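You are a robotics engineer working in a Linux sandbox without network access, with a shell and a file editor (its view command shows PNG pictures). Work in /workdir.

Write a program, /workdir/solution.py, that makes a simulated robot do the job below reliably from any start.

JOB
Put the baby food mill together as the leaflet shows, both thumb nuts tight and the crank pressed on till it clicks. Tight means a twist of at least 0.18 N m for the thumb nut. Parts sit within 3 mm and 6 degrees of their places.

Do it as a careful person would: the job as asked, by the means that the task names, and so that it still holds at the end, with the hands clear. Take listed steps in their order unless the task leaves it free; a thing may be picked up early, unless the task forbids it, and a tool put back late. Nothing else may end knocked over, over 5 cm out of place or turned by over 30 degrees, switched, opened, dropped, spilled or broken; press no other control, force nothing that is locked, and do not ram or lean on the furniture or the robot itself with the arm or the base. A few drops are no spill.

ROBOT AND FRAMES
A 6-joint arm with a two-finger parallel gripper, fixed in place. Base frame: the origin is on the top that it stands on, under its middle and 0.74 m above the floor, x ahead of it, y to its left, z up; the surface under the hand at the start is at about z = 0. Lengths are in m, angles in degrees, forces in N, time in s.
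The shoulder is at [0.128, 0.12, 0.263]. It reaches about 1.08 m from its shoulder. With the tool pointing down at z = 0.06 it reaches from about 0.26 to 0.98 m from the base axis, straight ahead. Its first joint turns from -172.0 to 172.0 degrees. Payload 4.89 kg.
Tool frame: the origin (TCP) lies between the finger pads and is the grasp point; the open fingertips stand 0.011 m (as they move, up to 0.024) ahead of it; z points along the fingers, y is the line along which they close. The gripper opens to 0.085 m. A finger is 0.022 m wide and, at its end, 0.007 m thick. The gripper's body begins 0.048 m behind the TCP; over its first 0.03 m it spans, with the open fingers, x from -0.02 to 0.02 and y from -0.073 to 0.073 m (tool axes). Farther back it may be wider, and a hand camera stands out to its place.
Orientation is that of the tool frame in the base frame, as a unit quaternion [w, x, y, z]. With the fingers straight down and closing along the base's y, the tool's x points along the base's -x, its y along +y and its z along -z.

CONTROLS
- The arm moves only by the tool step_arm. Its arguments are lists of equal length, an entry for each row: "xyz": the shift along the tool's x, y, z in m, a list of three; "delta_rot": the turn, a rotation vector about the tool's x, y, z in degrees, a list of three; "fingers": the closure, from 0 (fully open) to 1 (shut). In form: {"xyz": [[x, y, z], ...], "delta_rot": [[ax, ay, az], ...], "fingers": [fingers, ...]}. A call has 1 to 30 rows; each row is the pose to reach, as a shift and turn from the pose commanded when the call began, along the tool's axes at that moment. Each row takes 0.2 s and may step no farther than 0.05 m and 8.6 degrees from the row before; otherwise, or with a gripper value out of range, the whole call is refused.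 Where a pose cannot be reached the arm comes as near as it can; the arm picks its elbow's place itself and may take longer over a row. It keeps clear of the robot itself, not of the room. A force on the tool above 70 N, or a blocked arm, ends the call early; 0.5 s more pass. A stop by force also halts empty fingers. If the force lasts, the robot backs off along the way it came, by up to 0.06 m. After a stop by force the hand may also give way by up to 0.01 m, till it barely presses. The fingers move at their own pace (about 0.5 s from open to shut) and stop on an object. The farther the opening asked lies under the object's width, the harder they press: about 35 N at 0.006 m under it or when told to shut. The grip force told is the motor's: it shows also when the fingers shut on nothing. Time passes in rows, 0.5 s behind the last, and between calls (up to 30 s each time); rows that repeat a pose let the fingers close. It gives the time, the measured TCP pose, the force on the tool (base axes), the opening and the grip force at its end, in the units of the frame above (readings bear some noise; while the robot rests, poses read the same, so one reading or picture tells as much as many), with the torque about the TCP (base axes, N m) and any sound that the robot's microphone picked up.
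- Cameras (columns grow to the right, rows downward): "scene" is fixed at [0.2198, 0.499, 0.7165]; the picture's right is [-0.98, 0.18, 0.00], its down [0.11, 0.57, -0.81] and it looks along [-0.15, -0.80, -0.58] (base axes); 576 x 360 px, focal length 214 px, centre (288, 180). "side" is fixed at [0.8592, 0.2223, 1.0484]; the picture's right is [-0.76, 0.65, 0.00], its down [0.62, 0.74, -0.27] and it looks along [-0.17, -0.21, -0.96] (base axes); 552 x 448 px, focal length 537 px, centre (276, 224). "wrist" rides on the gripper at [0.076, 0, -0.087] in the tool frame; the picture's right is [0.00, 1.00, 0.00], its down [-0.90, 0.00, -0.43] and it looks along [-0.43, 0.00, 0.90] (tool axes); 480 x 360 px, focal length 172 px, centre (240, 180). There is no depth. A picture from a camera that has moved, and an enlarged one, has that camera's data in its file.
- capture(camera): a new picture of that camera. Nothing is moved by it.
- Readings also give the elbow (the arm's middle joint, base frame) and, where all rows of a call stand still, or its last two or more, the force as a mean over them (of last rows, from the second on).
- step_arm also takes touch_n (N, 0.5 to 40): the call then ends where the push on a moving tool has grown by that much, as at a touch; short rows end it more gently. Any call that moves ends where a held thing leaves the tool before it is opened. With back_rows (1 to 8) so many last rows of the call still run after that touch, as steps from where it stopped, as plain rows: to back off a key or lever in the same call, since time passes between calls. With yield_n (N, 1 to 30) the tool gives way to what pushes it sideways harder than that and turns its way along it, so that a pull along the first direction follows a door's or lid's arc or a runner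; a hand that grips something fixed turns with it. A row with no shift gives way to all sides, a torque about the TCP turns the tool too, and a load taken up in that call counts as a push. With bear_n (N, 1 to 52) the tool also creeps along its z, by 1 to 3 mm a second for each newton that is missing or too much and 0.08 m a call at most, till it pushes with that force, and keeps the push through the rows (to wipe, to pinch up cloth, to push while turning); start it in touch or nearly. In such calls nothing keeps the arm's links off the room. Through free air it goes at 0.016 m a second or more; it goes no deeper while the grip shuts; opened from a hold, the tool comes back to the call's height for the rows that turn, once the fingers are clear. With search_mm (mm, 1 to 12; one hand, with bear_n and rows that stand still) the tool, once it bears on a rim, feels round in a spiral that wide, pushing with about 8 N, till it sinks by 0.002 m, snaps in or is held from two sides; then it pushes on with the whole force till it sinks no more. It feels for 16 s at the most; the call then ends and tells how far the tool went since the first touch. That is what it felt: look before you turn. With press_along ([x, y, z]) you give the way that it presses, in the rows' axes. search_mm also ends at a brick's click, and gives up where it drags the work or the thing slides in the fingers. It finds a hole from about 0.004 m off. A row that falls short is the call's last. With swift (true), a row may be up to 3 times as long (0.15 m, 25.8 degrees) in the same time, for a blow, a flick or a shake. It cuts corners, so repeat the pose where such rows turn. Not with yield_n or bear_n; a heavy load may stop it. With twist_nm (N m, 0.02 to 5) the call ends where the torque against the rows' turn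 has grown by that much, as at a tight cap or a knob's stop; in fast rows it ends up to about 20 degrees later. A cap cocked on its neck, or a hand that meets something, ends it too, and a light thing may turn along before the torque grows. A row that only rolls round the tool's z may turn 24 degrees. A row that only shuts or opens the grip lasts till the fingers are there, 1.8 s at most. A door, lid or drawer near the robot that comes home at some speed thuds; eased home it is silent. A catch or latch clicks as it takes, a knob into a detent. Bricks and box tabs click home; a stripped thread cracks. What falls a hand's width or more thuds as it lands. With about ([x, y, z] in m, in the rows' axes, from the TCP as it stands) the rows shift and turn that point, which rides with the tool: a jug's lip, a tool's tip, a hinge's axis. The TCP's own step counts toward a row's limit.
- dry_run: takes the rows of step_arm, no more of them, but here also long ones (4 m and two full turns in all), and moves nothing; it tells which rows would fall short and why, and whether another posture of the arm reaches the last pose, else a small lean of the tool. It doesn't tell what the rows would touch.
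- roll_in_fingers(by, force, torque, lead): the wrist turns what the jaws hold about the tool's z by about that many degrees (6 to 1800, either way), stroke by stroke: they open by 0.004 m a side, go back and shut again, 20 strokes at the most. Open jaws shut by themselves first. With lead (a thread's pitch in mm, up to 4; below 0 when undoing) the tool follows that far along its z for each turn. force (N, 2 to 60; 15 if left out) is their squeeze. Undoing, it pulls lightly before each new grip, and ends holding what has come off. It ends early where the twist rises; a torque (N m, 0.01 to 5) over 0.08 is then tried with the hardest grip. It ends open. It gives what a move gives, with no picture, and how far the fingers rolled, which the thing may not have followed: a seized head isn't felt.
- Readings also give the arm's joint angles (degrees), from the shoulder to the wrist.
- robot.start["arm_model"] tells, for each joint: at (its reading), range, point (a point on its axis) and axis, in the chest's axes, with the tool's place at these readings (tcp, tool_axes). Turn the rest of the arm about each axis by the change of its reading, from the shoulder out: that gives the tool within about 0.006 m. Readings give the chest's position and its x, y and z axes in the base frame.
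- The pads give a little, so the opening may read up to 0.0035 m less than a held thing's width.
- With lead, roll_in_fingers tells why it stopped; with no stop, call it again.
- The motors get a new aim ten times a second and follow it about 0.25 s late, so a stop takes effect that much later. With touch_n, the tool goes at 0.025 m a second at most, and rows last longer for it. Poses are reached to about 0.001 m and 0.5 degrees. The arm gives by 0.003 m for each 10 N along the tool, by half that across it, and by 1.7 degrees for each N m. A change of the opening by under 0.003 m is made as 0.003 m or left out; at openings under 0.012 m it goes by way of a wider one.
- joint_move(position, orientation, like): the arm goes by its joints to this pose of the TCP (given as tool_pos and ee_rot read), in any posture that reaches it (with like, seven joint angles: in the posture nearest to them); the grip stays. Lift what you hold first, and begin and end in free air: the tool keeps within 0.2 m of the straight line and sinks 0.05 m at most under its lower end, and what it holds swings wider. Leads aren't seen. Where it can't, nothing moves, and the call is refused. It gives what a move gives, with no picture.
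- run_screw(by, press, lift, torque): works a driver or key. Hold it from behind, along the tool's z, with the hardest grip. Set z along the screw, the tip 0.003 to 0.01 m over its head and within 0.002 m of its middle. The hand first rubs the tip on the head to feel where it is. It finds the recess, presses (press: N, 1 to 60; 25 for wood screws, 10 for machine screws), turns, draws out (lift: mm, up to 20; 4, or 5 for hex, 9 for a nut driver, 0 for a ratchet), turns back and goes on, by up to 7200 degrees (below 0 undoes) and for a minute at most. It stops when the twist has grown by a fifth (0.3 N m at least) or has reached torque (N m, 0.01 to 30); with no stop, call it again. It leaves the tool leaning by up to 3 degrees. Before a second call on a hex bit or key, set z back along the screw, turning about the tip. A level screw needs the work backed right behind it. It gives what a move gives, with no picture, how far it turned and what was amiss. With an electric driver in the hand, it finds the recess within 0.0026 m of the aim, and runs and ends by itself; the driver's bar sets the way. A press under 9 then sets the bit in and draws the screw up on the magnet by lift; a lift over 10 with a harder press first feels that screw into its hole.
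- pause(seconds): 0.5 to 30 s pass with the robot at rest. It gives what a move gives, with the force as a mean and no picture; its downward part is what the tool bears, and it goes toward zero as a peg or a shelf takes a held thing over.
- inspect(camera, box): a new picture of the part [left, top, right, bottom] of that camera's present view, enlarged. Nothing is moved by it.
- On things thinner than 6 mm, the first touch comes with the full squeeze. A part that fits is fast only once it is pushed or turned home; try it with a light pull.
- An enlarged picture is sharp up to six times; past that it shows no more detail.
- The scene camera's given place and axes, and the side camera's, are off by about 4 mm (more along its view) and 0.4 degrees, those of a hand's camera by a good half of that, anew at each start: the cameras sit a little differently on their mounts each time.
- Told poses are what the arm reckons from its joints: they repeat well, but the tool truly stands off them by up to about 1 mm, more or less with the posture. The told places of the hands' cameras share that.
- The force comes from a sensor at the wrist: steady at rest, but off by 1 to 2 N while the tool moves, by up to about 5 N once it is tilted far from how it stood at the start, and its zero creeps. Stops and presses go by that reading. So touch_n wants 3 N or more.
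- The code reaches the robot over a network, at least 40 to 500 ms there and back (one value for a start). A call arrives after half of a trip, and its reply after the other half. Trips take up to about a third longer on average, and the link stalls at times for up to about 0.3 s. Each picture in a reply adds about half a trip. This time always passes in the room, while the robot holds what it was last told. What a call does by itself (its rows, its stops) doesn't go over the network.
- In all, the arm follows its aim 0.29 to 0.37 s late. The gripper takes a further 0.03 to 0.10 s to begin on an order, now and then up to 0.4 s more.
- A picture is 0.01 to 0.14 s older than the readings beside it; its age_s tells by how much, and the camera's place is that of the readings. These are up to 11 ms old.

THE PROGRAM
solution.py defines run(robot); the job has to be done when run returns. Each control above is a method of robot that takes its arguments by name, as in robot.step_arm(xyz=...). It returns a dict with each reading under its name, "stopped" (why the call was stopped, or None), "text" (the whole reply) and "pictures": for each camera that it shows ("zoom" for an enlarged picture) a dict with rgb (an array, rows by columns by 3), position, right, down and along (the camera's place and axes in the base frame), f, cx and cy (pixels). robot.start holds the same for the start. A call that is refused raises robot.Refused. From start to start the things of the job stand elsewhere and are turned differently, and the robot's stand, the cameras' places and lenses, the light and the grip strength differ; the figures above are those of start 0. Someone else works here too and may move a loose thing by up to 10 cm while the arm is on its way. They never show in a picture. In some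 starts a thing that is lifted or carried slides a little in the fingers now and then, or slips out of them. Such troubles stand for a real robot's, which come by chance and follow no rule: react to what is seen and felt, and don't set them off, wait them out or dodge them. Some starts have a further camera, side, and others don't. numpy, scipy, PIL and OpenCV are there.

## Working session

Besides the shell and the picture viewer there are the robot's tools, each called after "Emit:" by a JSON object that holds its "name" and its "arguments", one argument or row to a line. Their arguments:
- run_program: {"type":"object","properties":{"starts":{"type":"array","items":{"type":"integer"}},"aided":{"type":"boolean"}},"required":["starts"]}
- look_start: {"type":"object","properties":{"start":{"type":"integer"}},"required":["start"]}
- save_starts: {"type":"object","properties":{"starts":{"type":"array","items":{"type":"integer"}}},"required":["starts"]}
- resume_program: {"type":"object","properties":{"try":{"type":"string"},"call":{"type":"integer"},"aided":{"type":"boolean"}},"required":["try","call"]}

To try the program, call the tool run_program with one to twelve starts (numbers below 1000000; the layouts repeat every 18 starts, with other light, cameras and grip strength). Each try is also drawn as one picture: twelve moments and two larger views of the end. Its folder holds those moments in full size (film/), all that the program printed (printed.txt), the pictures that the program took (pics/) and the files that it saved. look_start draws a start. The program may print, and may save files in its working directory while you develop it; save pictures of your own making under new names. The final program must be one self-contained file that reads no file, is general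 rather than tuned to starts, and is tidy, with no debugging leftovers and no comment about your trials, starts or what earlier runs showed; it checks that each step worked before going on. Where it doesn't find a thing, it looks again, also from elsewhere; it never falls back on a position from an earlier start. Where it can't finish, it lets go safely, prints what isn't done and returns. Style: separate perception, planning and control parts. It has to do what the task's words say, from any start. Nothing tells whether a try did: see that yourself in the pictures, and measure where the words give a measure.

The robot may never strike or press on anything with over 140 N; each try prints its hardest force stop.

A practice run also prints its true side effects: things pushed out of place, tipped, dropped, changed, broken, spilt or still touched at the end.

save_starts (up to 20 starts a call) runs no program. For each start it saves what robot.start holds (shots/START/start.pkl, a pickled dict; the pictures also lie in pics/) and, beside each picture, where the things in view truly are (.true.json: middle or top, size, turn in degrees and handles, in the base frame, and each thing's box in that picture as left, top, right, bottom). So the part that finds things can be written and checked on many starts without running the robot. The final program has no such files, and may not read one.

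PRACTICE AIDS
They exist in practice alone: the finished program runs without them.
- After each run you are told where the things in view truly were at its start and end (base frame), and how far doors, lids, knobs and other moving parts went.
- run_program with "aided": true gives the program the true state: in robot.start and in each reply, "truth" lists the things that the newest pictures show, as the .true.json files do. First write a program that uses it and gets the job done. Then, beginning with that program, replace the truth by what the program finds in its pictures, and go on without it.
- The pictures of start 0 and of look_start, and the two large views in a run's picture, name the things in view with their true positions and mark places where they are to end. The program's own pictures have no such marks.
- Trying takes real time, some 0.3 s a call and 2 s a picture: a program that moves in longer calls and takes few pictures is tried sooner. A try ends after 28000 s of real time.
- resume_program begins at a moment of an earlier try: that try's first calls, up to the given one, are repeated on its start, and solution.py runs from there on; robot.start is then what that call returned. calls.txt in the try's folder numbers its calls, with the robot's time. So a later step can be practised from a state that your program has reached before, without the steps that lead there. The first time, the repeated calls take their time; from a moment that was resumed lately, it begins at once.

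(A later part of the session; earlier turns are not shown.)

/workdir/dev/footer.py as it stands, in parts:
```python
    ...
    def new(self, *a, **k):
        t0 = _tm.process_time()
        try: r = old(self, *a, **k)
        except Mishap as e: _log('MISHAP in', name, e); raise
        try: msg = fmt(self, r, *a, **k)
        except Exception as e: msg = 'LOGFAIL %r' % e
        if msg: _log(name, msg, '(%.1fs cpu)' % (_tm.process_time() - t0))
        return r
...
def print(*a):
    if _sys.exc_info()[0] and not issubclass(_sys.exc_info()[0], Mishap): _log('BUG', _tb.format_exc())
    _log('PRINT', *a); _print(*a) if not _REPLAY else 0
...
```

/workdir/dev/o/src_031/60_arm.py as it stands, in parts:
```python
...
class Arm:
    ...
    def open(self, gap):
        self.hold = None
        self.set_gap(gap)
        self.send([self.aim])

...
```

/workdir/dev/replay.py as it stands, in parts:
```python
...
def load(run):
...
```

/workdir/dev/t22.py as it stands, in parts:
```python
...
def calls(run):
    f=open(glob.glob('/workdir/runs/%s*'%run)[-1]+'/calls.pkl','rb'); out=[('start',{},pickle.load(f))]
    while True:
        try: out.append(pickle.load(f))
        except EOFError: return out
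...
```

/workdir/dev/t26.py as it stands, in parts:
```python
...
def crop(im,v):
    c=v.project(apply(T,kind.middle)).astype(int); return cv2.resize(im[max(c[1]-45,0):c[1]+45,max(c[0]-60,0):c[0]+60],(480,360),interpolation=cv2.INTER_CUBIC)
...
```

View /workdir/runs/037_start406/film.png

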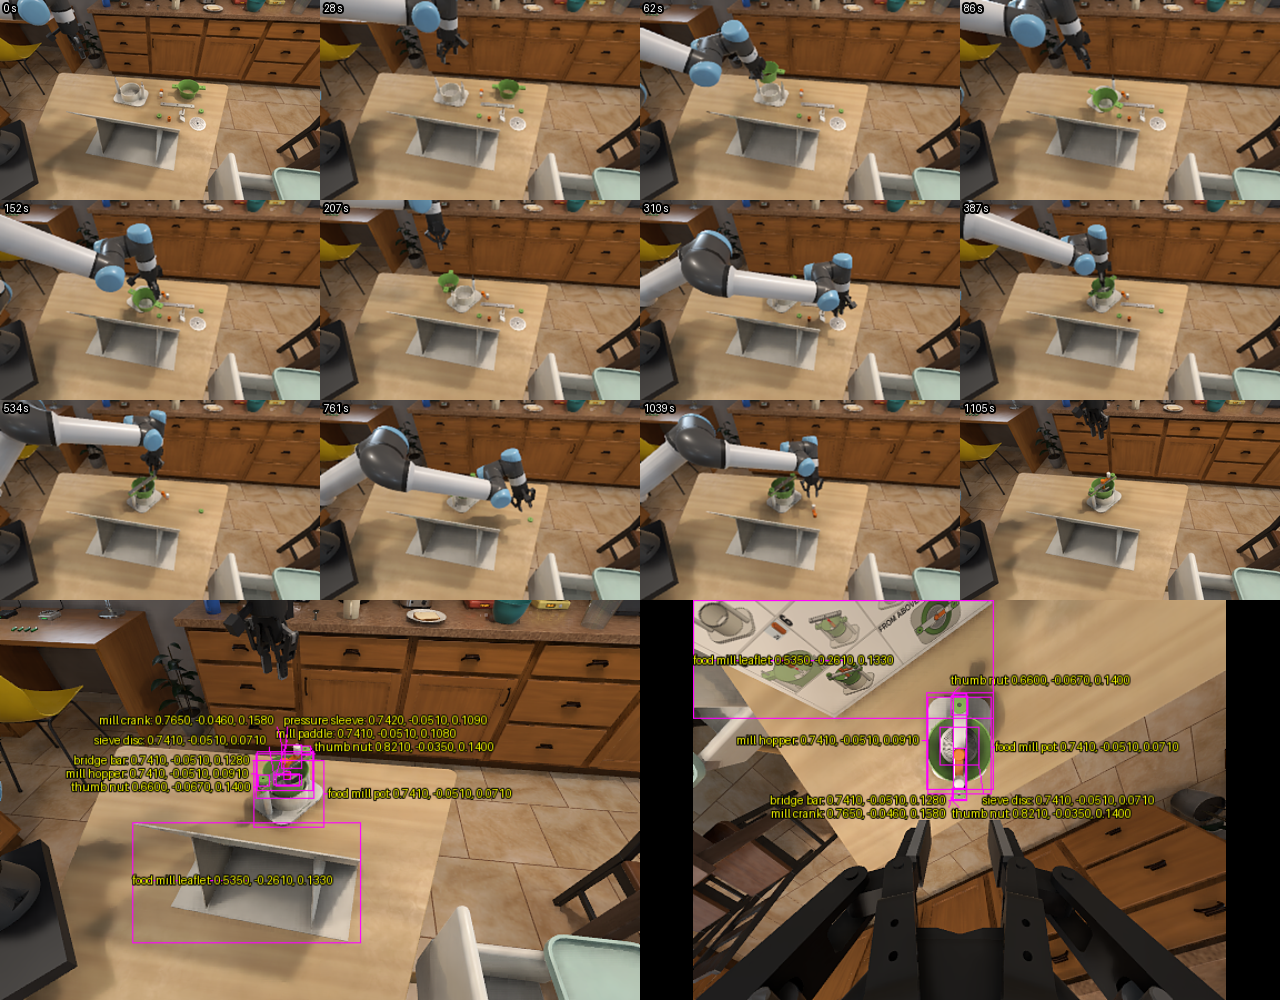

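```bash
cd /workdir/dev && awk -F'[][ ]' '$2>=36 && $2<=120' /workdir/runs/037_start406/log.txt | grep -v "fit#" | cut -c1-210 | head -110; ls /workdir/runs/037_start406/film | head -20
```

```text
[36 54s] identify hopper like 0.76 shown 0.76 ok (0.1s cpu)
[37 55s] grip 2.7 -> 4.8 F [ 1.1 -1.6  0.8] (0.0s cpu)
[38 57s] path top 0.25 n 32 slack 0.034 (0.3s cpu)
[43 62s] fit_held True (-0.6 40.5 88.2 | yaw -179.8 tilt 161.5) (1.4s cpu)
[48 67s] fit_held False (-0.6 40.5 88.2 | yaw -179.8 tilt 161.5) (1.7s cpu)
[48 67s] PRINT hopper on the studs: the hopper can't be made out in the fingers
[48 67s] path top 0.48 n 25 slack 0.003 (0.1s cpu)
[49 72s]   >> step_arm {} [0.6932, -0.1122, 0.3635] gap 0.0 F [0.9, 0.3, 0.1] M [-0.04, 0.14, 0.01] heard: thud / stopped in row 8: the held thing left the tool; the commanded pose is now the measured one
[49 72s] PRINT hopper on the studs: the part slipped out of the fingers
[49 72s] lose hopper (0.0s cpu)
[49 72s] path top 0.36 n 29 slack 0.040 (0.0s cpu)
[52 78s] identify crank like -0.25 shown 1.00 REJECTED (0.1s cpu)
[52 78s] lose crank (0.0s cpu)
[53 78s] identify crank like 0.83 shown 1.00 ok (0.1s cpu)
[54 78s] identify crank like 0.30 shown 1.00 REJECTED (0.1s cpu)
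[55 78s] identify crank like 0.05 shown 0.66 REJECTED (0.1s cpu)
[56 78s] identify crank like 0.21 shown 1.00 REJECTED (0.1s cpu)
[56 78s] path top 0.31 n 25 slack 0.040 (0.0s cpu)
[59 86s] identify bridge bar like -0.06 shown 0.89 REJECTED (0.1s cpu)
[59 86s] lose bridge bar (0.0s cpu)
[60 86s] identify sleeve like -0.60 shown 1.00 REJECTED (0.1s cpu)
[60 86s] lose sleeve (0.0s cpu)
[61 86s] identify bridge bar like 0.48 shown 0.93 REJECTED (0.1s cpu)
[62 86s] identify bridge bar like 0.62 shown 0.63 REJECTED (0.1s cpu)
[63 86s] identify bridge bar like 0.23 shown 0.51 REJECTED (0.1s cpu)
[64 86s] identify bridge bar like 0.47 shown 0.99 REJECTED (0.1s cpu)
[64 86s] path top 0.31 n 26 slack 0.040 (0.0s cpu)
[67 94s] identify hopper like 0.23 shown 0.62 REJECTED (0.1s cpu)
[68 94s] identify bridge bar like 0.84 shown 1.00 ok (0.1s cpu)
[69 94s] identify sleeve like 0.90 shown 1.00 ok (0.1s cpu)
[69 94s] guesses hopper rum_69.pkl [ 690. -149.  101.] t115 0.85 [ 677. -173.   56.] t79 0.80 [ 706. -201.   86.] t70 0.69 (5.8s cpu)
[69 94s] path top 0.31 n 45 slack 0.040 (0.1s cpu)
[72 111s] path top 0.30 n 24 slack 0.040 (0.0s cpu)
[74 116s] path top 0.30 n 25 slack 0.040 (0.0s cpu)
[76 122s] guesses hopper rum_76.pkl [ 702. -157.   99.] t123 0.79 [ 690. -167.   97.] t113 0.79 [ 686. -156.  101.] t116 0.77 (6.2s cpu)
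[77 122s] identify thumb nut like 0.00 shown 0.00 REJECTED (0.1s cpu)
[77 122s] lose thumb nut (0.0s cpu)
[78 122s] identify bridge bar like 0.94 shown 1.00 ok (0.1s cpu)
[78 122s] trace hopper FOUND mid [ 696. -138.   91.] (698.9 -132.4 58.9 | yaw 113.2 tilt 10.3) TRUE [] (12.8s cpu)
[78 122s] path top 0.31 n 44 slack 0.040 (0.1s cpu)
[82 144s] identify thumb nut like 0.93 shown 1.00 ok (0.1s cpu)
[82 144s] lose thumb nut (0.0s cpu)
[82 144s] path top 0.31 n 11 slack 0.040 (0.0s cpu)
[84 147s] path top 0.21 n 24 slack 0.040 (0.0s cpu)
[86 152s] path top 0.21 n 25 slack 0.040 (0.0s cpu)
[88 157s] guesses thumb nut rum_88.pkl [ 730. -212.   10.] t171 0.74 [ 730. -212.   11.] t165 0.72 [ 730. -212.   11.] t164 0.72 (6.1s cpu)
[89 157s] identify sleeve like 0.94 shown 1.00 ok (0.1s cpu)
[90 157s] identify hopper like 0.69 shown 0.74 ok (0.5s cpu)
[91 157s] identify bridge bar like 0.96 shown 1.00 ok (0.1s cpu)
[91 157s] trace thumb nut FOUND mid [ 730. -212.    8.] (730.2 -212.2 0.0 | yaw 59.9 tilt 0.0) TRUE [] (10.0s cpu)
[91 157s] transfer hopper t10>t0 pick (744.8 -103.9 137.8 | yaw 128.1 tilt 168.7) roll 35 str 0.781 -> (731.7 73.2 127.7 | yaw 141.6 tilt 160.1) roll 40 final True (0.9s cpu)
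[91 157s] path top 0.21 n 17 slack 0.040 (0.0s cpu)
[93 173s] identify hopper like 0.63 shown 0.62 ok (0.5s cpu)
[95 178s] feel left 0.2 F [-0.1  0.6  0.5]  (0.0s cpu)
[96 178s] identify hopper like 0.74 shown 0.47 ok (0.5s cpu)
[97 180s] grip 2.7 -> 3.6 F [-0.1  2.6  0.3] (0.0s cpu)
[98 182s] path top 0.26 n 19 slack 0.032 (0.1s cpu)
[103 185s] fit_held True (-1.4 -39.4 87.1 | yaw 12.4 tilt 160.9) (1.1s cpu)
[103 185s] lose pot (0.0s cpu)
[103 185s] PRINT hopper on the studs: the pot is not where it was
[103 185s] path top 0.31 n 35 slack 0.040 (0.1s cpu)
[106 194s] identify pot like 0.28 shown 0.75 REJECTED (0.1s cpu)
[107 194s] identify pot like 0.77 shown 0.95 REJECTED (0.1s cpu)
[108 194s] identify pot like 0.65 shown 0.83 REJECTED (0.1s cpu)
[109 194s] identify pot like 0.47 shown 0.93 REJECTED (0.1s cpu)
[110 194s] identify pot like 0.44 shown 0.90 REJECTED (0.1s cpu)
[110 194s] path top 0.31 n 25 slack 0.040 (0.0s cpu)
[113 201s] identify pot like -0.16 shown 0.73 REJECTED (0.1s cpu)
[114 201s] identify pot like 0.31 shown 0.46 REJECTED (0.1s cpu)
[115 201s] identify pot like 0.38 shown 0.58 REJECTED (0.1s cpu)
[116 201s] identify pot like 0.27 shown 0.43 REJECTED (0.1s cpu)
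[116 201s] path top 0.31 n 26 slack 0.040 (0.0s cpu)
[117 207s]   >> step_arm {} [0.7127, 0.0889, 0.3143] gap 0.0 F [0.1, 0.6, 0.2] M [-0.12, -0.01, 0.0] heard: thud / stopped in row 20: the held thing left the tool; the commanded pose is now the measured one
[117 207s] PRINT hopper on the studs: the part slipped out of the fingers
[117 207s] lose hopper (0.0s cpu)
[117 207s] path top 0.31 n 45 slack 0.040 (0.1s cpu)
00_0s.png
01_28s.png
02_62s.png
03_86s.png
04_152s.png
05_207s.png
06_310s.png
07_387s.png
08_534s.png
09_761s.png
10_1039s.png
11_1105s.png
```

```bash
cd /workdir/dev && cat src/60_arm.py src/40_eyes.py
```

```text
# =====================================================================================
# Control: moving the arm and the fingers
# =====================================================================================

MOST_ROWS = 30


class Arm:
    """Sends rows of poses. Rows count from the commanded pose (the aim), so that is tracked beside the measured one."""

    def __init__(self, robot):
        self.robot = robot
        self.closure = 0.0
        self.hold = None
        self.heard = ""
        self.read(robot.start)

    def read(self, reply, aim=None):
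        w, x, y, z = reply["ee_rot"]
        self.tool = shift(*reply["tool_pos"])
        self.tool[:3, :3] = Rotation.from_quat([x, y, z, w]).as_matrix()
        self.gap = float(np.clip(reply["finger_gap"], 0, FULL_GAP))
        self.force = np.array(reply["contact_force"])
        self.stopped = reply["stopped"] or ("out of reach" if "out of reach" in reply["text"] else "")
        self.heard += str(reply.get("heard", ""))
        self.aim = self.tool if aim is None or self.stopped else between(aim, self.tool, 0.35)
        if self.hold is not None and ("left the tool" in self.stopped or self.gap < 0.4 * self.hold):
            self.hold = None
            raise Dropped("the part slipped out of the fingers")

    def send(self, poses, **options):
        """Go through poses a row each; tells whether all of them were gone through."""
        for first in range(0, len(poses), MOST_ROWS):
            batch = poses[first:first + MOST_ROWS]
            rows = [inverse(self.aim) @ pose for pose in batch]
            self.read(self.robot.step_arm(xyz=[row[:3, 3].tolist() for row in rows],
                                          delta_rot=[rotation_vector(row).tolist() for row in rows],
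                                          fingers=[self.closure] * len(rows), **options), batch[-1])
            if self.stopped:
                return False
        return True

    def follow(self, path, stride=0.04):
        """Go along a path through free air, easing in and out."""
        path = [self.aim, *path]
        marks = np.cumsum([0] + [strides(a, b, stride, 7) + 1e-6 for a, b in zip(path, path[1:])])
        count = int(marks[-1]) + 4 if marks[-1] > 1 else 2
        paces = np.minimum(np.minimum(np.arange(1, count + 1), np.arange(count, 0, -1) - 0.5) / 3, 1)
        places = np.interp(np.cumsum(paces) / paces.sum() * marks[-1], marks, np.arange(len(path)))
        rows = [between(path[int(place)], path[min(int(place) + 1, len(path) - 1)], place % 1) for place in places]
        if not self.send(rows + rows[-1:]):
            raise Mishap(f"a move ended early ({self.stopped})")

    def settle(self, goal, points):
        """Go to a pose so that some points of the tool frame stand truly over their places.

        The joints stick on short moves, so each approach comes from a little way off in every direction.
        """
        for attempt in range(6):
            sense = (-1) ** attempt
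            aside = goal[:3, 3] + [0.002 * sense, 0.002 * sense, 0.003]
            self.follow([placed(turn([1, 1, 1], 0.8 * sense) @ goal, aside)])
            self.send([goal] * 2)
            if norm((apply(self.tool, points) - apply(goal, points))[:, :2]).max() < 0.00036 + 0.00005 * attempt:
                break

    def feel(self, goal, touch, edges=(0.0,)):
        """Go straight to a pose until a touch, slowest near the edges (distances before it); tells what is left."""
        start = self.aim
        length = left = max(norm(goal[:3, 3] - start[:3, 3]), 1e-4)
        rows = []
        while left > 0:
            left -= np.clip(0.5 * np.abs(left - np.array(edges)).min() - 0.001, 0.001, 0.005)
            rows.append(between(start, goal, min(1.0, 1 - left / length)))
        self.send(rows, touch_n=touch)
        return float((goal[:3, 3] - self.tool[:3, 3]) @ (goal[:3, 3] - start[:3, 3]) / length)

    def set_gap(self, gap):
        """Set the opening that the next rows carry."""
        self.closure = float(np.clip(1 - gap / FULL_GAP, 0, 1))

    def open(self, gap):
        self.hold = None
        self.set_gap(gap)
        self.send([self.aim])

    def grip(self, width):
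        """Shut the fingers; tells whether they hold something of about that width."""
        self.open(0.0)
        if max(0.0015, width - 0.004) < self.gap < width + 0.004:
            self.hold = self.gap
        return self.hold is not None

    def screw(self, pitch, torque):
        """Turn what stands between the fingers down a thread; tells whether the twist rose to the torque."""
        for _ in range(5):
            self.read(self.robot.roll_in_fingers(by=720, torque=torque, lead=pitch))
            if self.stopped:
                break
        return "torque asked for" in self.stopped

    def clicked(self):
        return "snap" in self.heard or "click" in self.heard

    def press(self, forces):
        """Bear down along the fingers with one force after another until a click, then come off."""
        start = self.aim
        for force in forces:
            if not self.clicked():
                self.send([self.aim] * 10, bear_n=force)
        self.follow([start @ shift(z=-0.03)], 0.015)
        self.aim = self.tool

# =====================================================================================
# Perception: what is known of the things, kept up to date with the wrist camera
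# =====================================================================================


class Eyes:
    """Takes the pictures. Knows the things on the table, the mill among them, and the part in the fingers.

    The table lies between the places at which parts have been found. Furniture may stand in the unseen space.
    """

    def __init__(self, robot, arm):
        self.robot, self.arm = robot, arm
        self.correction = np.eye(4)
        self.wood = np.array([0.22, 0.35])
        self.things, self.lost, self.places = [], [], []
        self.unseen = low_space()
        self.held = None

    def look(self, points=None, margin=0.01):
        """A view of all that the camera sees, or an enlarged one round some points."""
        box = None if points is None else self.box_round(points, margin)
        if box is None:
            view = View(self.robot.capture(camera="wrist")["pictures"]["wrist"], self.correction)
            wood = wood_chroma(view)
            self.wood = self.wood if wood is None else wood
        else:
            view = View(self.robot.inspect(camera="wrist", box=box)["pictures"]["zoom"], self.correction)
        view.colours = colour_shares(view, self.wood)
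        view.hand = hand_mesh(self.arm.gap)
        return view

    def look_at_held(self):
        return self.look(apply(self.arm.tool, self.held.cloud))

    def box_round(self, points, margin):
        """The part of the whole picture that holds the points, or None if that is nearly all of it."""
        whole = View(self.robot.start["pictures"]["wrist"], np.eye(4))
        seen = apply(inverse(self.arm.tool @ MOUNT @ self.correction), points)
        pixels = np.clip(whole.pixels(seen), 0, whole.size)
        share = ((np.ptp(pixels, axis=0) + 2 * margin * whole.f / np.median(norm(seen))) / whole.size).max()
        if share > 0.9:
            return None
        size = whole.size * max(share, 1 / 6)
        corner = np.clip((pixels.min(0) + pixels.max(0) - size) / 2, 0, whole.size - size)
        return [int(value) for value in np.round([*corner, *(corner + size)])]

    def screen(self, views, subject=None):
        """Set all that is known, but for the subject, as the views' screens."""
        for view in views:
            view.screens = [(view.hand, view.tool)]
            view.screens += [(thing.kind.mesh, thing.pose) for thing in self.things if thing is not subject]
            if self.held not in (None, subject):
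                view.screens.append((self.held.kind.mesh, view.tool @ self.held.pose))
        return views

    def calibrate(self, landmark=None, views=()):
        """Find how the camera sits on its mount from the open finger pads, and from views of a standing thing.

        Tells whether they were made out well.
        """
        def landmark_from(view):
            return lambda values: inverse(view.tool @ MOUNT @ nudge(values)) @ landmark.pose @ nudge(values[6:])

        pads = self.look(apply(self.arm.tool, OPEN_PADS.vertices), 0.006)
        tracks = [(OPEN_PADS, pads, lambda values: inverse(MOUNT @ nudge(values)))]
        tracks += [(landmark.kind.mesh, view, landmark_from(view)) for view in self.screen(views, landmark)]
        fit = align(tracks, [0.002, 0.002, 0.003, 0.2, 0.2, 0.2, 0.003, 0.003, 0.0005, 0.05, 0.05, 1],
                    [0.006, 0.003, 0.0015, 0.0008, 0.0005])
        if fit.support > 0.6:
            self.correction = nudge(fit.values)
        return fit.support > 0.6

    def identify(self, kind, pose, doubt, subject=None):
        """Try a guess at a resting thing's pose on an enlarged view; gives its merit (0 if false) and the true pose."""
        view, = self.screen([self.look(apply(pose, kind.cloud), doubt + 0.008)], subject)
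        pose, fit = fit_turning(view, kind, pose, doubt)
        score, shown = likeness(view, kind, pose)
        least_support, least_shown = (0.78, 0.6) if kind is LEAFLET else (0.45 if score > 0.55 else 0.58, 0.4)
        true = fit.support > least_support and (subject is not None or (shown > least_shown and score > 0.35))
        return true * (fit.support + max(score, 0) / 2), pose

    def confirm(self, thing, doubt):
        """Refine the pose of a thing on the table, or count it as lost; tells whether it is where it was."""
        merit, pose = self.identify(thing.kind, thing.pose, doubt, thing)
        if merit:
            thing.pose = pose
        else:
            self.lose(thing)
        return merit > 0

    def expect(self, thing, doubt):
        """Refine the pose of a thing that plans rest on, which must be much the same."""
        before = thing.pose
        if not (self.confirm(thing, doubt) and thing.kind.alike(before, thing.pose)):
            raise Mishap(f"the {thing.kind.name} is not where it was")

    def lose(self, thing):
        self.things.remove(thing)
        self.lost.append(thing)

    def regain(self, thing):
        self.lost.remove(thing)
        self.things.append(thing)
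        if thing.kind is not LEAFLET:
            self.places.append(thing.middle * [1, 1, 0])

    def neighbours(self, part):
        """The other loose parts that lie within the fingers' span of a part, nearest first."""
        tree = cKDTree(part.cloud)
        gaps = {thing: tree.query(thing.cloud)[0].min() for thing in self.things if thing.kind.grasps}
        return sorted((thing for thing in gaps if thing is not part and gaps[thing] < 0.07), key=gaps.get)

    def take(self, thing):
        """Note that the fingers have shut on a thing."""
        self.things.remove(thing)
        thing.pose, self.held = inverse(self.arm.tool) @ thing.pose, thing

    def let_go(self):
        """Note that the held part has left the fingers, and return it."""
        thing, self.held = self.held, None
        thing.pose = self.arm.tool @ thing.pose
        self.things.append(thing)
        return thing

    def take_stock(self, view):
        """Give up the things that a wide view shows to be gone, and search it for the lost ones, large ones first."""
        self.unseen = not_seen_through(view, self.unseen)
        strays = any(thing.kind.grasps for thing in self.lost)
        for thing in list(self.things):
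            if view.shows(thing.cloud) and (thing.kind.grasps or not strays):
                if absence(self.screen([view], thing)[0], thing) > 0.3:
                    self.confirm(thing, 0.008)
        below = view.pose[:3, 3] * [1, 1, 0]
        for thing in largest_first(self.lost):
            best, pose = 0.0, None
            if not thing.kind.grasps and view.shows(thing.cloud):
                best, pose = self.identify(thing.kind, thing.pose, 0.012, thing)
            for guess in proposals(self.screen([view])[0], thing.kind, below, 1.2 * view.pose[2, 3]):
                if best < 1.2:
                    found = self.identify(thing.kind, guess, max(0.006, thing.kind.size / 25))
                    best, pose = max((best, pose), found, key=lambda pair: pair[0])
            if best:
                turned = abs(wrap(heading(pose[:3, 0]) - heading(thing.pose[:3, 0]))) > 90
                thing.pose = pose @ turn(Z, 180 * (turned and thing.kind.period == 180 and tilt_of(pose) < 5))
                self.regain(thing)

    def trace(self, thing, views, hunch):
        """Make out a lost part, however it lies, in close views round the pose that it may have."""
        pose = pin_down(thing.kind, self.screen(views), self.things, hunch)
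        if pose is not None:
            thing.pose = pose
            self.regain(thing)
            for neighbour in self.neighbours(thing):
                self.confirm(neighbour, 0.005)

    def fit_mill(self, views, mill, pivot):
        """Refine the mill's pose, most truly at a point of it; it counts as lost if it is not made out."""
        level = shift(*mill.pose[:3, 3]) @ turn(Z, heading(mill.pose[:3, 0]))
        guesses = [shift(*0.007 * way) @ level for way in (X, -X, Y, -Y)]
        pose, fit = refine(mill.kind.mesh, level, self.screen(views, mill), level @ shift(*pivot),
                           [0.003, 0.003, 0.001, 0.2, 0.2, 1.0], [0.005, 0.003, 0.0015, 0.001], guesses)
        if fit.support < 0.5:
            self.lose(mill)
            raise Mishap(f"the {mill.kind.name} is not where it was")
        mill.pose = pose

    def fit_held(self, views):
        """Refine the held part's pose in the tool frame; tells whether it was made out."""
        tool, mesh = views[0].tool, self.held.kind.mesh
        pads = tool @ shift(z=fingertip(self.arm.gap) - 0.008)
        pose = tool @ self.held.pose
        slides = [shift(z=0.004), shift(z=0.009), shift(x=0.004), shift(x=-0.004)]
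        slides += [turn(axis, angle) for axis in (Y, Z) for angle in (-10, -4, 4, 10)]
        guesses = [pads @ slide @ inverse(pads) @ pose for slide in slides]
        pose, fit = refine(mesh, pose, self.screen(views, self.held), pads, [0.0015, 0.0008, 0.0015, 1.5, 4, 4],
                           [0.004, 0.002, 0.001, 0.0007], guesses)
        if fit.support > 0.5:
            self.held.pose = inverse(tool) @ pose
        return fit.support > 0.5

    def fit_seated(self, views, part, seat):
        """Refine the pose of a part that should be at a seat; it counts as lost if it is not made out there."""
        guesses = [shift(z=rise) @ seat for rise in (-0.005, 0.005)]
        part.pose, fit = refine(part.kind.mesh, seat, self.screen(views, part), seat,
                                [0.001, 0.001, 0.002, 1, 1, 4], [0.004, 0.002, 0.001, 0.0007], guesses)
        if fit.support < 0.5:
            self.lose(part)
            raise Mishap(f"the {part.kind.name} can't be made out at its seat")
```

```bash
cd /workdir/dev && awk -F'[][ ]' '$2>=20 && $2<=50' /workdir/runs/037_start406/log.txt | cut -c1-230 | tail -42; sed -n 1,12p /workdir/runs/037_start406/calls.txt | cut -c1-200; awk '$1+0>=37 && $1+0<=50' /workdir/runs/037_start406/calls.txt | cut -c1-220; cat g.py
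```

```text
[20 14s]   fit#13 nut (730.4 -212.9 -0.0 | yaw -1.9 tilt 0.0) d [1.76 -0.96 -0.00 0.00 -0.00 -1.89] sup 0.90 n 115
[20 14s] identify thumb nut like 0.90 shown 1.00 ok (0.1s cpu)
[21 14s]   fit#14 nut (940.5 -334.9 0.0 | yaw 0.8 tilt 0.0) d [-0.07 -2.96 0.02 -0.00 -0.00 0.78] sup 0.96 n 89
[21 14s] identify thumb nut like 0.93 shown 1.00 ok (0.1s cpu)
[21 14s] path top 0.38 n 25 slack 0.040 (0.0s cpu)
[23 28s] path top 0.30 n 25 slack 0.040 (0.0s cpu)
[25 33s] path top 0.30 n 25 slack 0.040 (0.0s cpu)
[28 38s] calibrate True [-0.28 0.09 -1.21 0.08 0.10 -0.01] (0.1s cpu)
[28 38s] STEP 0 hopper on the studs
[28 38s] path top 0.48 n 25 slack 0.040 (0.0s cpu)
[31 44s]   fit#15 nut (940.1 -334.6 0.0 | yaw 0.6 tilt 0.0) d [-0.47 0.28 0.01 -0.00 -0.00 -0.14] sup 0.96 n 80
[31 44s] identify thumb nut like 0.92 shown 1.00 ok (0.1s cpu)
[31 44s] transfer hopper t0>t0 pick (940.6 -228.6 68.3 | yaw 137.2 tilt 160.0) roll 16 str 0.935 -> (637.6 -19.3 127.8 | yaw 126.7 tilt 160.0) roll 32 final True (0.7s cpu)
[31 44s] path top 0.48 n 26 slack 0.040 (0.0s cpu)
[33 49s]   fit#16 hopper (985.8 -179.0 -0.7 | yaw -42.8 tilt 0.0) d [0.16 0.89 -0.13 -0.00 0.00 -0.00] sup 0.90 n 284
[33 49s] identify hopper like 0.85 shown 0.89 ok (0.1s cpu)
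[35 54s] feel left 0.2 F [ 1.  -1.2  0.8]  (0.0s cpu)
[36 54s]   fit#17 hopper (986.2 -178.9 -0.4 | yaw -42.8 tilt 0.0) d [0.35 0.17 0.24 0.00 0.00 -0.04] sup 0.91 n 264
[36 54s] identify hopper like 0.76 shown 0.76 ok (0.1s cpu)
[37 55s] grip 2.7 -> 4.8 F [ 1.1 -1.6  0.8] (0.0s cpu)
[38 57s] path top 0.25 n 32 slack 0.034 (0.3s cpu)
[43 62s]   fit#18 hopper (690.6 19.8 154.9 | yaw -53.4 tilt 1.6) d [-0.35 -0.86 1.64 -1.59 0.00 0.43] sup 0.73 n 763
[43 62s] fit_held True (-0.6 40.5 88.2 | yaw -179.8 tilt 161.5) (1.4s cpu)
[43 62s]   fit#19 pot (690.4 21.6 -0.2 | yaw -53.4 tilt 0.1) d [-1.13 0.40 -0.18 0.01 0.15 -0.06] sup 0.91 n 634
[48 67s]   fit#20 hopper (695.4 11.5 96.3 | yaw -56.6 tilt 10.4) d [2.05 -0.47 0.70 -1.25 -11.01 0.27] sup 0.36 n 822
[48 67s] fit_held False (-0.6 40.5 88.2 | yaw -179.8 tilt 161.5) (1.7s cpu)
[48 67s] PRINT hopper on the studs: the hopper can't be made out in the fingers
[48 67s] path top 0.48 n 25 slack 0.003 (0.1s cpu)
[49 72s]   >> step_arm {} [0.6932, -0.1122, 0.3635] gap 0.0 F [0.9, 0.3, 0.1] M [-0.04, 0.14, 0.01] heard: thud / stopped in row 8: the held thing left the tool; the commanded pose is now the measured one
[49 72s] PRINT hopper on the studs: the part slipped out of the fingers
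[49 72s] lose hopper (0.0s cpu)
[49 72s] path top 0.36 n 29 slack 0.040 (0.0s cpu)
1 2.5 s step_arm
2 4.7 s step_arm
3 4.9 s inspect
4 6.5 s step_arm
5 6.6 s capture
6 7.8 s inspect
7 8.2 s inspect
8 9.5 s inspect
9 13.9 s step_arm
10 14.1 s capture
11 14.7 s inspect
12 15.3 s inspect
37 55.0 s step_arm
38 57.1 s step_arm
39 61.8 s step_arm
40 61.9 s inspect
41 62.2 s inspect
42 62.5 s inspect
43 62.8 s inspect
44 67.0 s step_arm
45 67.2 s inspect
46 67.5 s inspect
47 67.7 s inspect
48 68.0 s inspect
49 72.3 s step_arm
50 78.0 s step_arm
import sys,cv2,glob,numpy as np
# g.py rundir scale n1 n2 ... -> dev/a.png (fit overlays, tiles 480x360, 3 or 4 per row)
run=glob.glob('/workdir/runs/'+sys.argv[1]+'*')[-1]; sc=float(sys.argv[2]); T=[]
for n in sys.argv[3:]:
    f=glob.glob(run+'/fits/%03d_*'%int(n))[0]; im=cv2.imread(f)
    for k in range(im.shape[1]//480):
        t=cv2.resize(im[:,k*480:k*480+480],None,fx=sc,fy=sc,interpolation=cv2.INTER_AREA if sc<1 else cv2.INTER_CUBIC); cv2.putText(t,f.split('/')[-1][:-4],(3,14),0,.5,(0,0,255),1); T.append(t)
c=min(len(T),max(1,int(1700/(480*sc))))
while len(T)%c: T.append(np.zeros_like(T[0]))
cv2.imwrite('/workdir/dev/a.png',np.vstack([np.hstack(T[i:i+c]) for i in range(0,len(T),c)]))
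```

```bash
cd /workdir/dev && python - <<'E'
from PIL import Image
import glob
fs=sorted(glob.glob('/workdir/runs/037_start406/film/*.png'))
ims=[Image.open(f) for f in fs[1:7]]
print(ims[0].size)
w,h=ims[0].size
out=Image.new('RGB',(1500,800))
for i,im in enumerate(ims):
    c=im.crop((int(w*.25),int(h*.22),int(w*.72),int(h*.82))).resize((500,400),Image.LANCZOS)
    out.paste(c,((i%3)*500,(i//3)*400))
out.save('a.png')
E
```

```text
(640, 400)
```

View /workdir/dev/a.png

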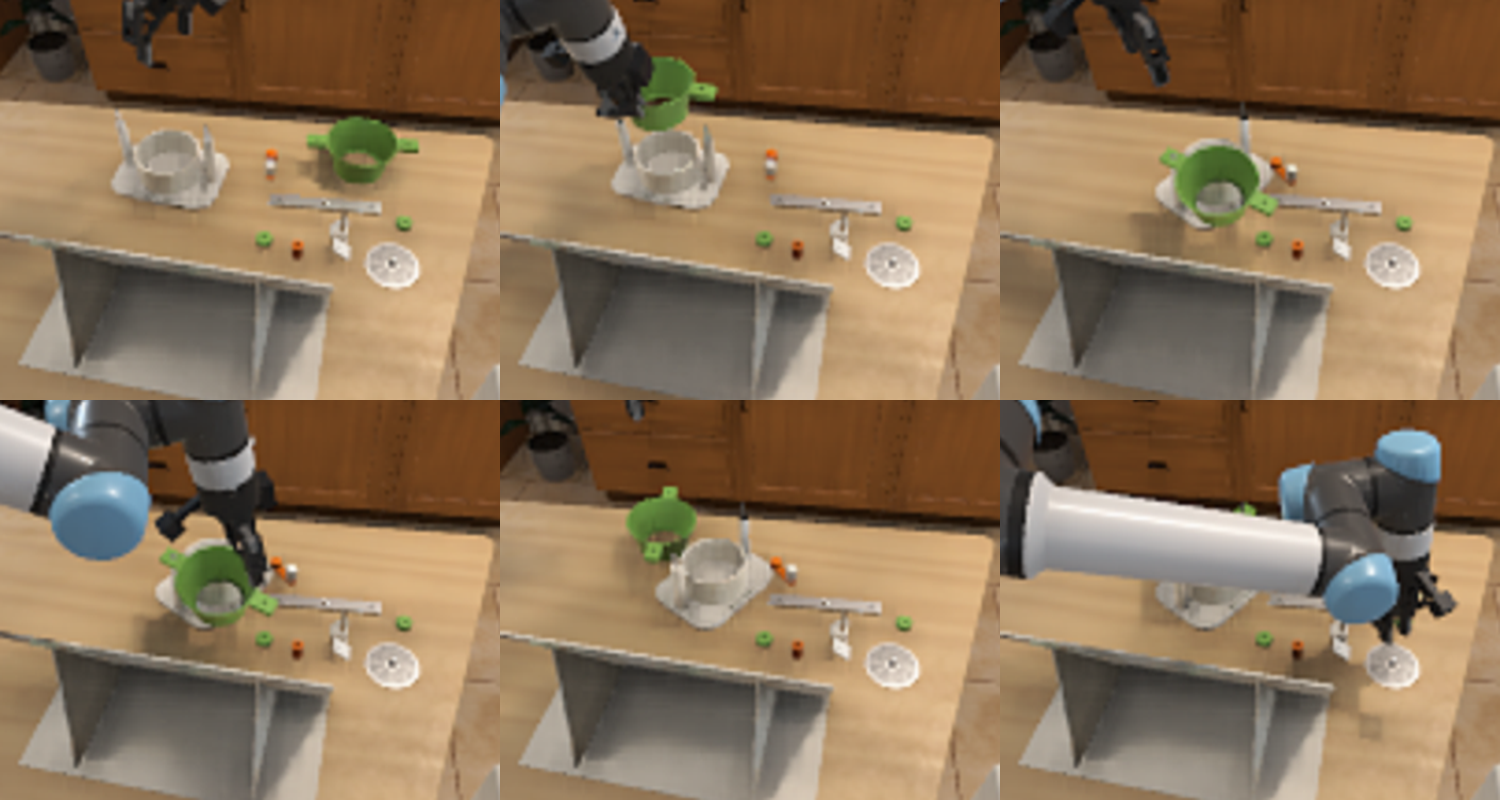

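```bash
cd /workdir/dev && python g.py 037_start406 0.9 18 20 && python - <<'E'
import pickle,numpy as np
c=pickle.load(open('/workdir/runs/037_start406/calls.pkl','rb'))
print(type(c),len(c))
for i in (38,43,48):
    x=c[i]
    print(i+1,type(x), (x.keys() if isinstance(x,dict) else [type(y) for y in x]))
E
sed -n 1,265p src/50_plan.py
```

```text
<class 'dict'> 15

# =====================================================================================
# Planning: postures, clearances, paths and grasps
# =====================================================================================

BACK_OFF = 0.06
LIFT = 0.035
MOST_SLANT = 63
BRIM = 0.07
ELBOW_ROOM = 0.01


@dataclass
class Posture:
    bearing: float
    stretch: float
    roll: float
    swerve: float
    limbs: list


@dataclass
class Move:
    """A part is taken with a grasp from its start pose to a goal, which may be its final one."""

    start: np.ndarray
    grasp: Grasp
    goal: np.ndarray
    final: bool


class Linkage:
    """The arm's links, for the posture (elbow up) in which it holds the tool at a pose."""

    FULL_STRETCH = 0.985

    def __init__(self, start):
        model = start["arm_model"]
        base, shoulder, _, elbow, wrist, knuckle, flange = np.array(model["point"])
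        side, link_axis, tool_axis = np.array(model["axis"])[[1, 5, 6]]
        self.base = base + start["chest position"]
        self.offsets = [(point - base) @ side for point in (shoulder, elbow, knuckle)]
        self.upper, self.fore = norm(np.cross([elbow - shoulder, wrist - elbow], side))
        self.link = abs((flange - knuckle) @ link_axis)
        self.hand = (model["tcp"] - knuckle) @ tool_axis

    def posture(self, tool):
        along = tool[:3, 2]
        hub = tool[:3, 3] - self.hand * along
        x, y, _ = hub - self.base
        bearing = np.arctan2(y, x) - np.arcsin(min(1.0, self.offsets[2] / np.hypot(x, y)))
        out = np.array([np.cos(bearing), np.sin(bearing), 0])
        side = np.cross(Z, out)
        link = unit(np.cross(along, side))
        wrist = hub - self.link * link - self.offsets[2] * side
        span = norm(wrist - self.base)
        bend = np.arccos(np.clip((self.upper ** 2 + span ** 2 - self.fore ** 2) / (2 * self.upper * span), -1, 1))
        rise = np.arctan2(wrist[2] - self.base[2], (wrist - self.base) @ out) + bend
        elbow = self.base + self.upper * (np.cos(rise) * out + np.sin(rise) * Z)
        limbs = [(self.base, self.base + 0.165 * side, 0.062),
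                 (self.base + self.offsets[0] * side, elbow + self.offsets[0] * side, 0.056),
                 (elbow, elbow + self.offsets[0] * side, 0.075),
                 (elbow + self.offsets[1] * side, wrist + self.offsets[1] * side, 0.047),
                 (wrist - 0.01 * side, wrist + self.offsets[2] * side, 0.048),
                 (hub - (self.link + 0.02) * link, hub, 0.048),
                 (hub - 0.02 * along, hub + 0.11 * along, 0.048)]
        roll = np.degrees(np.arctan2(np.cross(tool[:3, 0], link) @ along, -link @ tool[:3, 0]))
        swerve = np.degrees(np.arcsin(abs(along @ side)))
        return Posture(np.degrees(bearing), span / (self.upper + self.fore), roll, swerve, limbs)

    def tool_at(self, bearing, reach, rise, attitude):
        """The tool's pose with the first joint at a bearing and the wrist that far out and up from the shoulder."""
        hub = shift(*self.base) @ turn(Z, bearing) @ shift(reach, self.offsets[2], rise)
        return hub @ attitude @ shift(z=self.hand)

    def within_reach(self, tool):
        """The pose, drawn in toward the base as far as the arm needs."""
        inward = shift(*unit((self.base - tool[:3, 3]) * [1, 1, 0]) * 0.004)
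        for _ in range(150):
            if self.posture(tool).stretch <= self.FULL_STRETCH:
                break
            tool = inward @ tool
        return tool

    def vantage(self, point, distance, yaw=0.0, tilt=5.0):
        """A pose of the tool from which the camera has a point in the clear part of its picture."""
        tool = turn(Z, heading(point) + yaw) @ turn(Y, tilt) @ DOWN
        sight = apply(tool @ MOUNT, distance * unit(np.array([0, -0.2, 1])))
        return self.within_reach(placed(tool, point - sight))


class Planner:
    """Plans among the things as they stand now. Slack is the room to spare beyond each body's own margin.

    The places are known to be on the table. Farther than a brim beyond them, unseen space counts as furniture.
    """

    def __init__(self, linkage, things, places, unseen):
        self.linkage, self.places = linkage, places
        self.points = np.concatenate([thing.cloud for thing in things] + [[[0, 0, -1.0]]])
        self.tree = cKDTree(self.points)
        known = [*places, *self.points[self.points[:, 2] < 0.01], *(linkage.base + 0.12 * np.array([X, Y, -X, -Y]))]
        bounds = ConvexHull(np.array(known)[:, :2]).equations
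        self.furniture = cKDTree(unseen[(unseen[:, :2] @ bounds[:, :2].T + bounds[:, 2]).max(1) > BRIM])
        self.costs = {}

    @cached_property
    def footprints(self):
        return cKDTree(self.points * [1, 1, 0])

    def too_low(self, a, b, radius):
        """Whether a link would come too near the table or the furniture round it."""
        lowest = min(a[2], b[2]) - radius
        if lowest > FURNITURE + GRAIN:
            return False
        gaps = self.furniture.query(np.linspace(a, b, 9), distance_upper_bound=radius + GRAIN)[0]
        return lowest < 0.015 or np.isfinite(gaps).any()

    def slack(self, tool, gap, load=None):
        """The least slack of hand, arm and load to the things; -1 if any of them would be too near the table."""
        spans = np.array(finger_spans(gap) + BODY_SPANS) * MM
        margins = np.array([0.002] * 6 + [0.006] * 3)
        centres, halves = spans.mean(2), np.ptp(spans, axis=2) / 2
        if (apply(tool, centres)[:, 2] - halves @ np.abs(tool[2, :3]) < margins - 0.0012).any():
            return -1.0
        local = apply(inverse(tool), self.points)
        local = local[norm(local - [0.01, 0, -0.06]) < 0.17]
        gaps = norm(np.maximum(np.abs(local[:, None] - centres) - halves, 0)) - margins
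        least = gaps.min(initial=0.04)
        for a, b, radius in self.linkage.posture(tool).limbs:
            if self.too_low(a, b, radius):
                return -1.0
            points = self.points[self.points[:, 2] > min(a[2], b[2]) - radius - 0.06] - a
            share = np.clip(points @ (b - a) / norm(b - a) ** 2, 0, 1)
            least = min(least, norm(points - share[:, None] * (b - a)).min(initial=1) - radius - 0.012)
        if load is not None:
            carried = apply(tool @ load.pose, load.kind.cloud[::2])
            least = min(least, self.tree.query(carried, distance_upper_bound=0.05)[0].min() - 0.003,
                        carried[:, 2].min())
        return float(least)

    def arch(self, start, goal, height):
        """Three runs of poses: up from the start to a height, across with the wrist unwinding, and down to the goal."""
        def line(a, b):
            return [between(a, b, share) for share in np.linspace(0, 1, int(strides(a, b, 0.02, 6)) + 2)]

        tops = [self.linkage.within_reach(at_height(pose, max(height, pose[2, 3]))) for pose in (start, goal)]
        rolls = [self.linkage.posture(pose).roll for pose in tops]
        unrolled = [pose @ turn(Z, -roll) for pose, roll in zip(tops, rolls)]
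        bearings = np.unwrap([heading(pose[:3, 3]) for pose in tops], period=360)
        ahead = [turn(Z, -bearing) @ pose for pose, bearing in zip(unrolled, bearings)]
        count = int(max(strides(*unrolled, 0.02, 6), abs(rolls[1] - rolls[0]) / 6)) + 2
        across = [turn(Z, np.interp(share, (0, 1), bearings)) @ between(*ahead, share)
                  @ turn(Z, np.interp(share, (0, 1), rolls)) for share in np.linspace(0, 1, count)]
        runs = line(start, tops[0]), across, line(tops[1], goal)
        return [[self.linkage.within_reach(pose) for pose in run] for run in runs]

    def path(self, start, goal, gap, load=None, lowest=0.0):
        """The lowest clear way between two poses of the tool that crosses over at a given height or above."""
        floor = min(0.0, self.slack(start, gap, load), self.slack(goal, gap, load)) - 0.002
        best, best_slack = None, floor
        for height in np.arange(np.clip(min(start[2, 3], goal[2, 3]), lowest, 0.5), 0.53, 0.03):
            up, across, down = self.arch(start, goal, height)
            if any(self.slack(pose, gap, load) < floor for pose in up + down):
                continue
            least = min(self.slack(pose, gap, load) for pose in across)
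            if least > best_slack + 0.002:
                best, best_slack = up + across + down, least
            if least > 0.022:
                break
        if best is None:
            raise Mishap("no clear way for the arm")
        return best

    def cost(self, tool, width, rise):
        """How awkward it is to come to a grasp along the fingers and to lift from it; infinite if it can't be done."""
        if tool[2, 2] > -np.cos(np.radians(MOST_SLANT)):
            return np.inf
        key = np.round(tool[:3] * [50, 50, 50, 500]).astype(int).tobytes()
        if key not in self.costs:
            self.costs[key] = self.reckon_cost(tool, width, rise)
        return self.costs[key]

    def reckon_cost(self, tool, width, rise):
        poses = [tool, tool @ shift(z=-BACK_OFF / 2), tool @ shift(z=-BACK_OFF), shift(z=rise) @ tool]
        postures = [self.linkage.posture(pose) for pose in poses]
        stretch, roll = max(posture.stretch for posture in postures), abs(postures[0].roll)
        if stretch > Linkage.FULL_STRETCH or roll > 165 or postures[0].swerve > 62:
            return np.inf
        least = 1.0
        for pose in poses:
            least = min(least, self.slack(pose, width + SPARE_GAP))
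            if least < 0:
                return np.inf
        return 3 * ramp(-least, -0.012, 0) + 3 * ramp(stretch, 0.94, 0.985) + (roll / 110) ** 2

    def free_spots(self, thing, count=6):
        """Clear spots between the places for setting a part down, best first."""
        spots = np.array([a + share * (b - a) for a, b in itertools.combinations(self.places, 2)
                          for share in np.linspace(0, 1, 9)])
        room = self.footprints.query(spots)[0]
        merit = np.minimum(room - thing.kind.size / 2, 0.10) - 0.4 * np.abs(norm(spots) - 0.76)
        roomy = room > np.ptp(thing.kind.cloud[:, :2], axis=0).min() / 2 + ELBOW_ROOM
        chosen = []
        for spot in spots[roomy][np.argsort(-merit[roomy])]:
            if len(chosen) < count and all(norm(spot - other) > 0.06 for other in chosen):
                chosen.append(spot)
        return chosen

    def rests(self, thing):
        """For one free spot after another, the poses in which a part can be set down.

        At last they come again with those in which it leans, or lies as it does now.
        """
        kind = thing.kind
        choices = kind.rests, kind.rests + [kind.grounded(pose) for pose in (*kind.leans, thing.pose)]
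        for ways, spot in itertools.product(choices, self.free_spots(thing)):
            poses = [shift(*spot) @ turn(Z, yaw) @ way for way in ways for yaw in range(0, 360, 30)]
            poses = [pose for pose in poses
                     if self.footprints.query(apply(pose, kind.cloud) * [1, 1, 0])[0].min() > ELBOW_ROOM]
            if poses:
                yield poses

    def transfer(self, thing, seats, rise, failures):
        """The next move of a part toward one of the seats: to the seat, or to a rest from which to take it anew.

        A grasp costs more for each time that it has failed.
        """
        grasps, guises = thing.kind.grasps, thing.kind.guises(thing.pose)
        own = np.array([grasp.cost + failures[grasp] for grasp in grasps])

        def costs_at(poses):
            return np.array([[self.cost(pose @ grasp.tool, grasp.width, LIFT) for grasp in grasps] for pose in poses])

        picking = costs_at(guises)[:, None] + own
        seating = np.array([[self.cost(seat @ grasp.tool, grasp.width, rise) if grasp.true else np.inf
                             for grasp in grasps] for seat in seats])
        for rests in itertools.chain([[]], self.rests(thing) if np.isfinite(picking).any() else []):
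            resting, onward = costs_at(rests).reshape(-1, len(grasps)), seating
            for _ in range(3):
                leaving = (resting + own + onward.min(0)).min(1)
                onward = np.concatenate([seating, resting + leaving[:, None] + 6])
            total = picking + onward
            if np.isfinite(total).any():
                guise, goal, grasp = np.unravel_index(total.argmin(), total.shape)
                return Move(guises[guise], grasps[grasp], (seats + rests)[goal], goal < len(seats))
        return None

    def parking(self, held, tool, width):
        """The handiest pose in which to set down a part that is in the fingers, upright if that can be."""
        for rests in self.rests(Thing(held.kind, tool @ held.pose)):
            costs = [self.cost(shift(z=0.004) @ rest @ inverse(held.pose), width, LIFT) + tilt_of(rest) / 10
                     for rest in rests]
            if np.isfinite(costs).any():
                return rests[np.argmin(costs)]
        raise Mishap(f"there is no place to set the {held.kind.name} down")

    def upright_tool(self, pose, height, width, yaws):
        """The handiest pose of the tool straight over a part, with the fingertips at a height (m) above its foot."""
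        level = shift(*pose[:3, 3]) @ turn(Z, heading(pose[:3, 0]))
        tools = [level @ shift(z=height + fingertip(width)) @ turn(Z, yaw) @ DOWN for yaw in yaws]
        costs = [self.cost(tool, width, LIFT) for tool in tools]
        if not np.isfinite(costs).any():
            raise Mishap("the hand has no room over the mill")
        return tools[np.argmin(costs)]Traceback (most recent call last):
  File "<stdin>", line 5, in <module>
KeyError: 38
```

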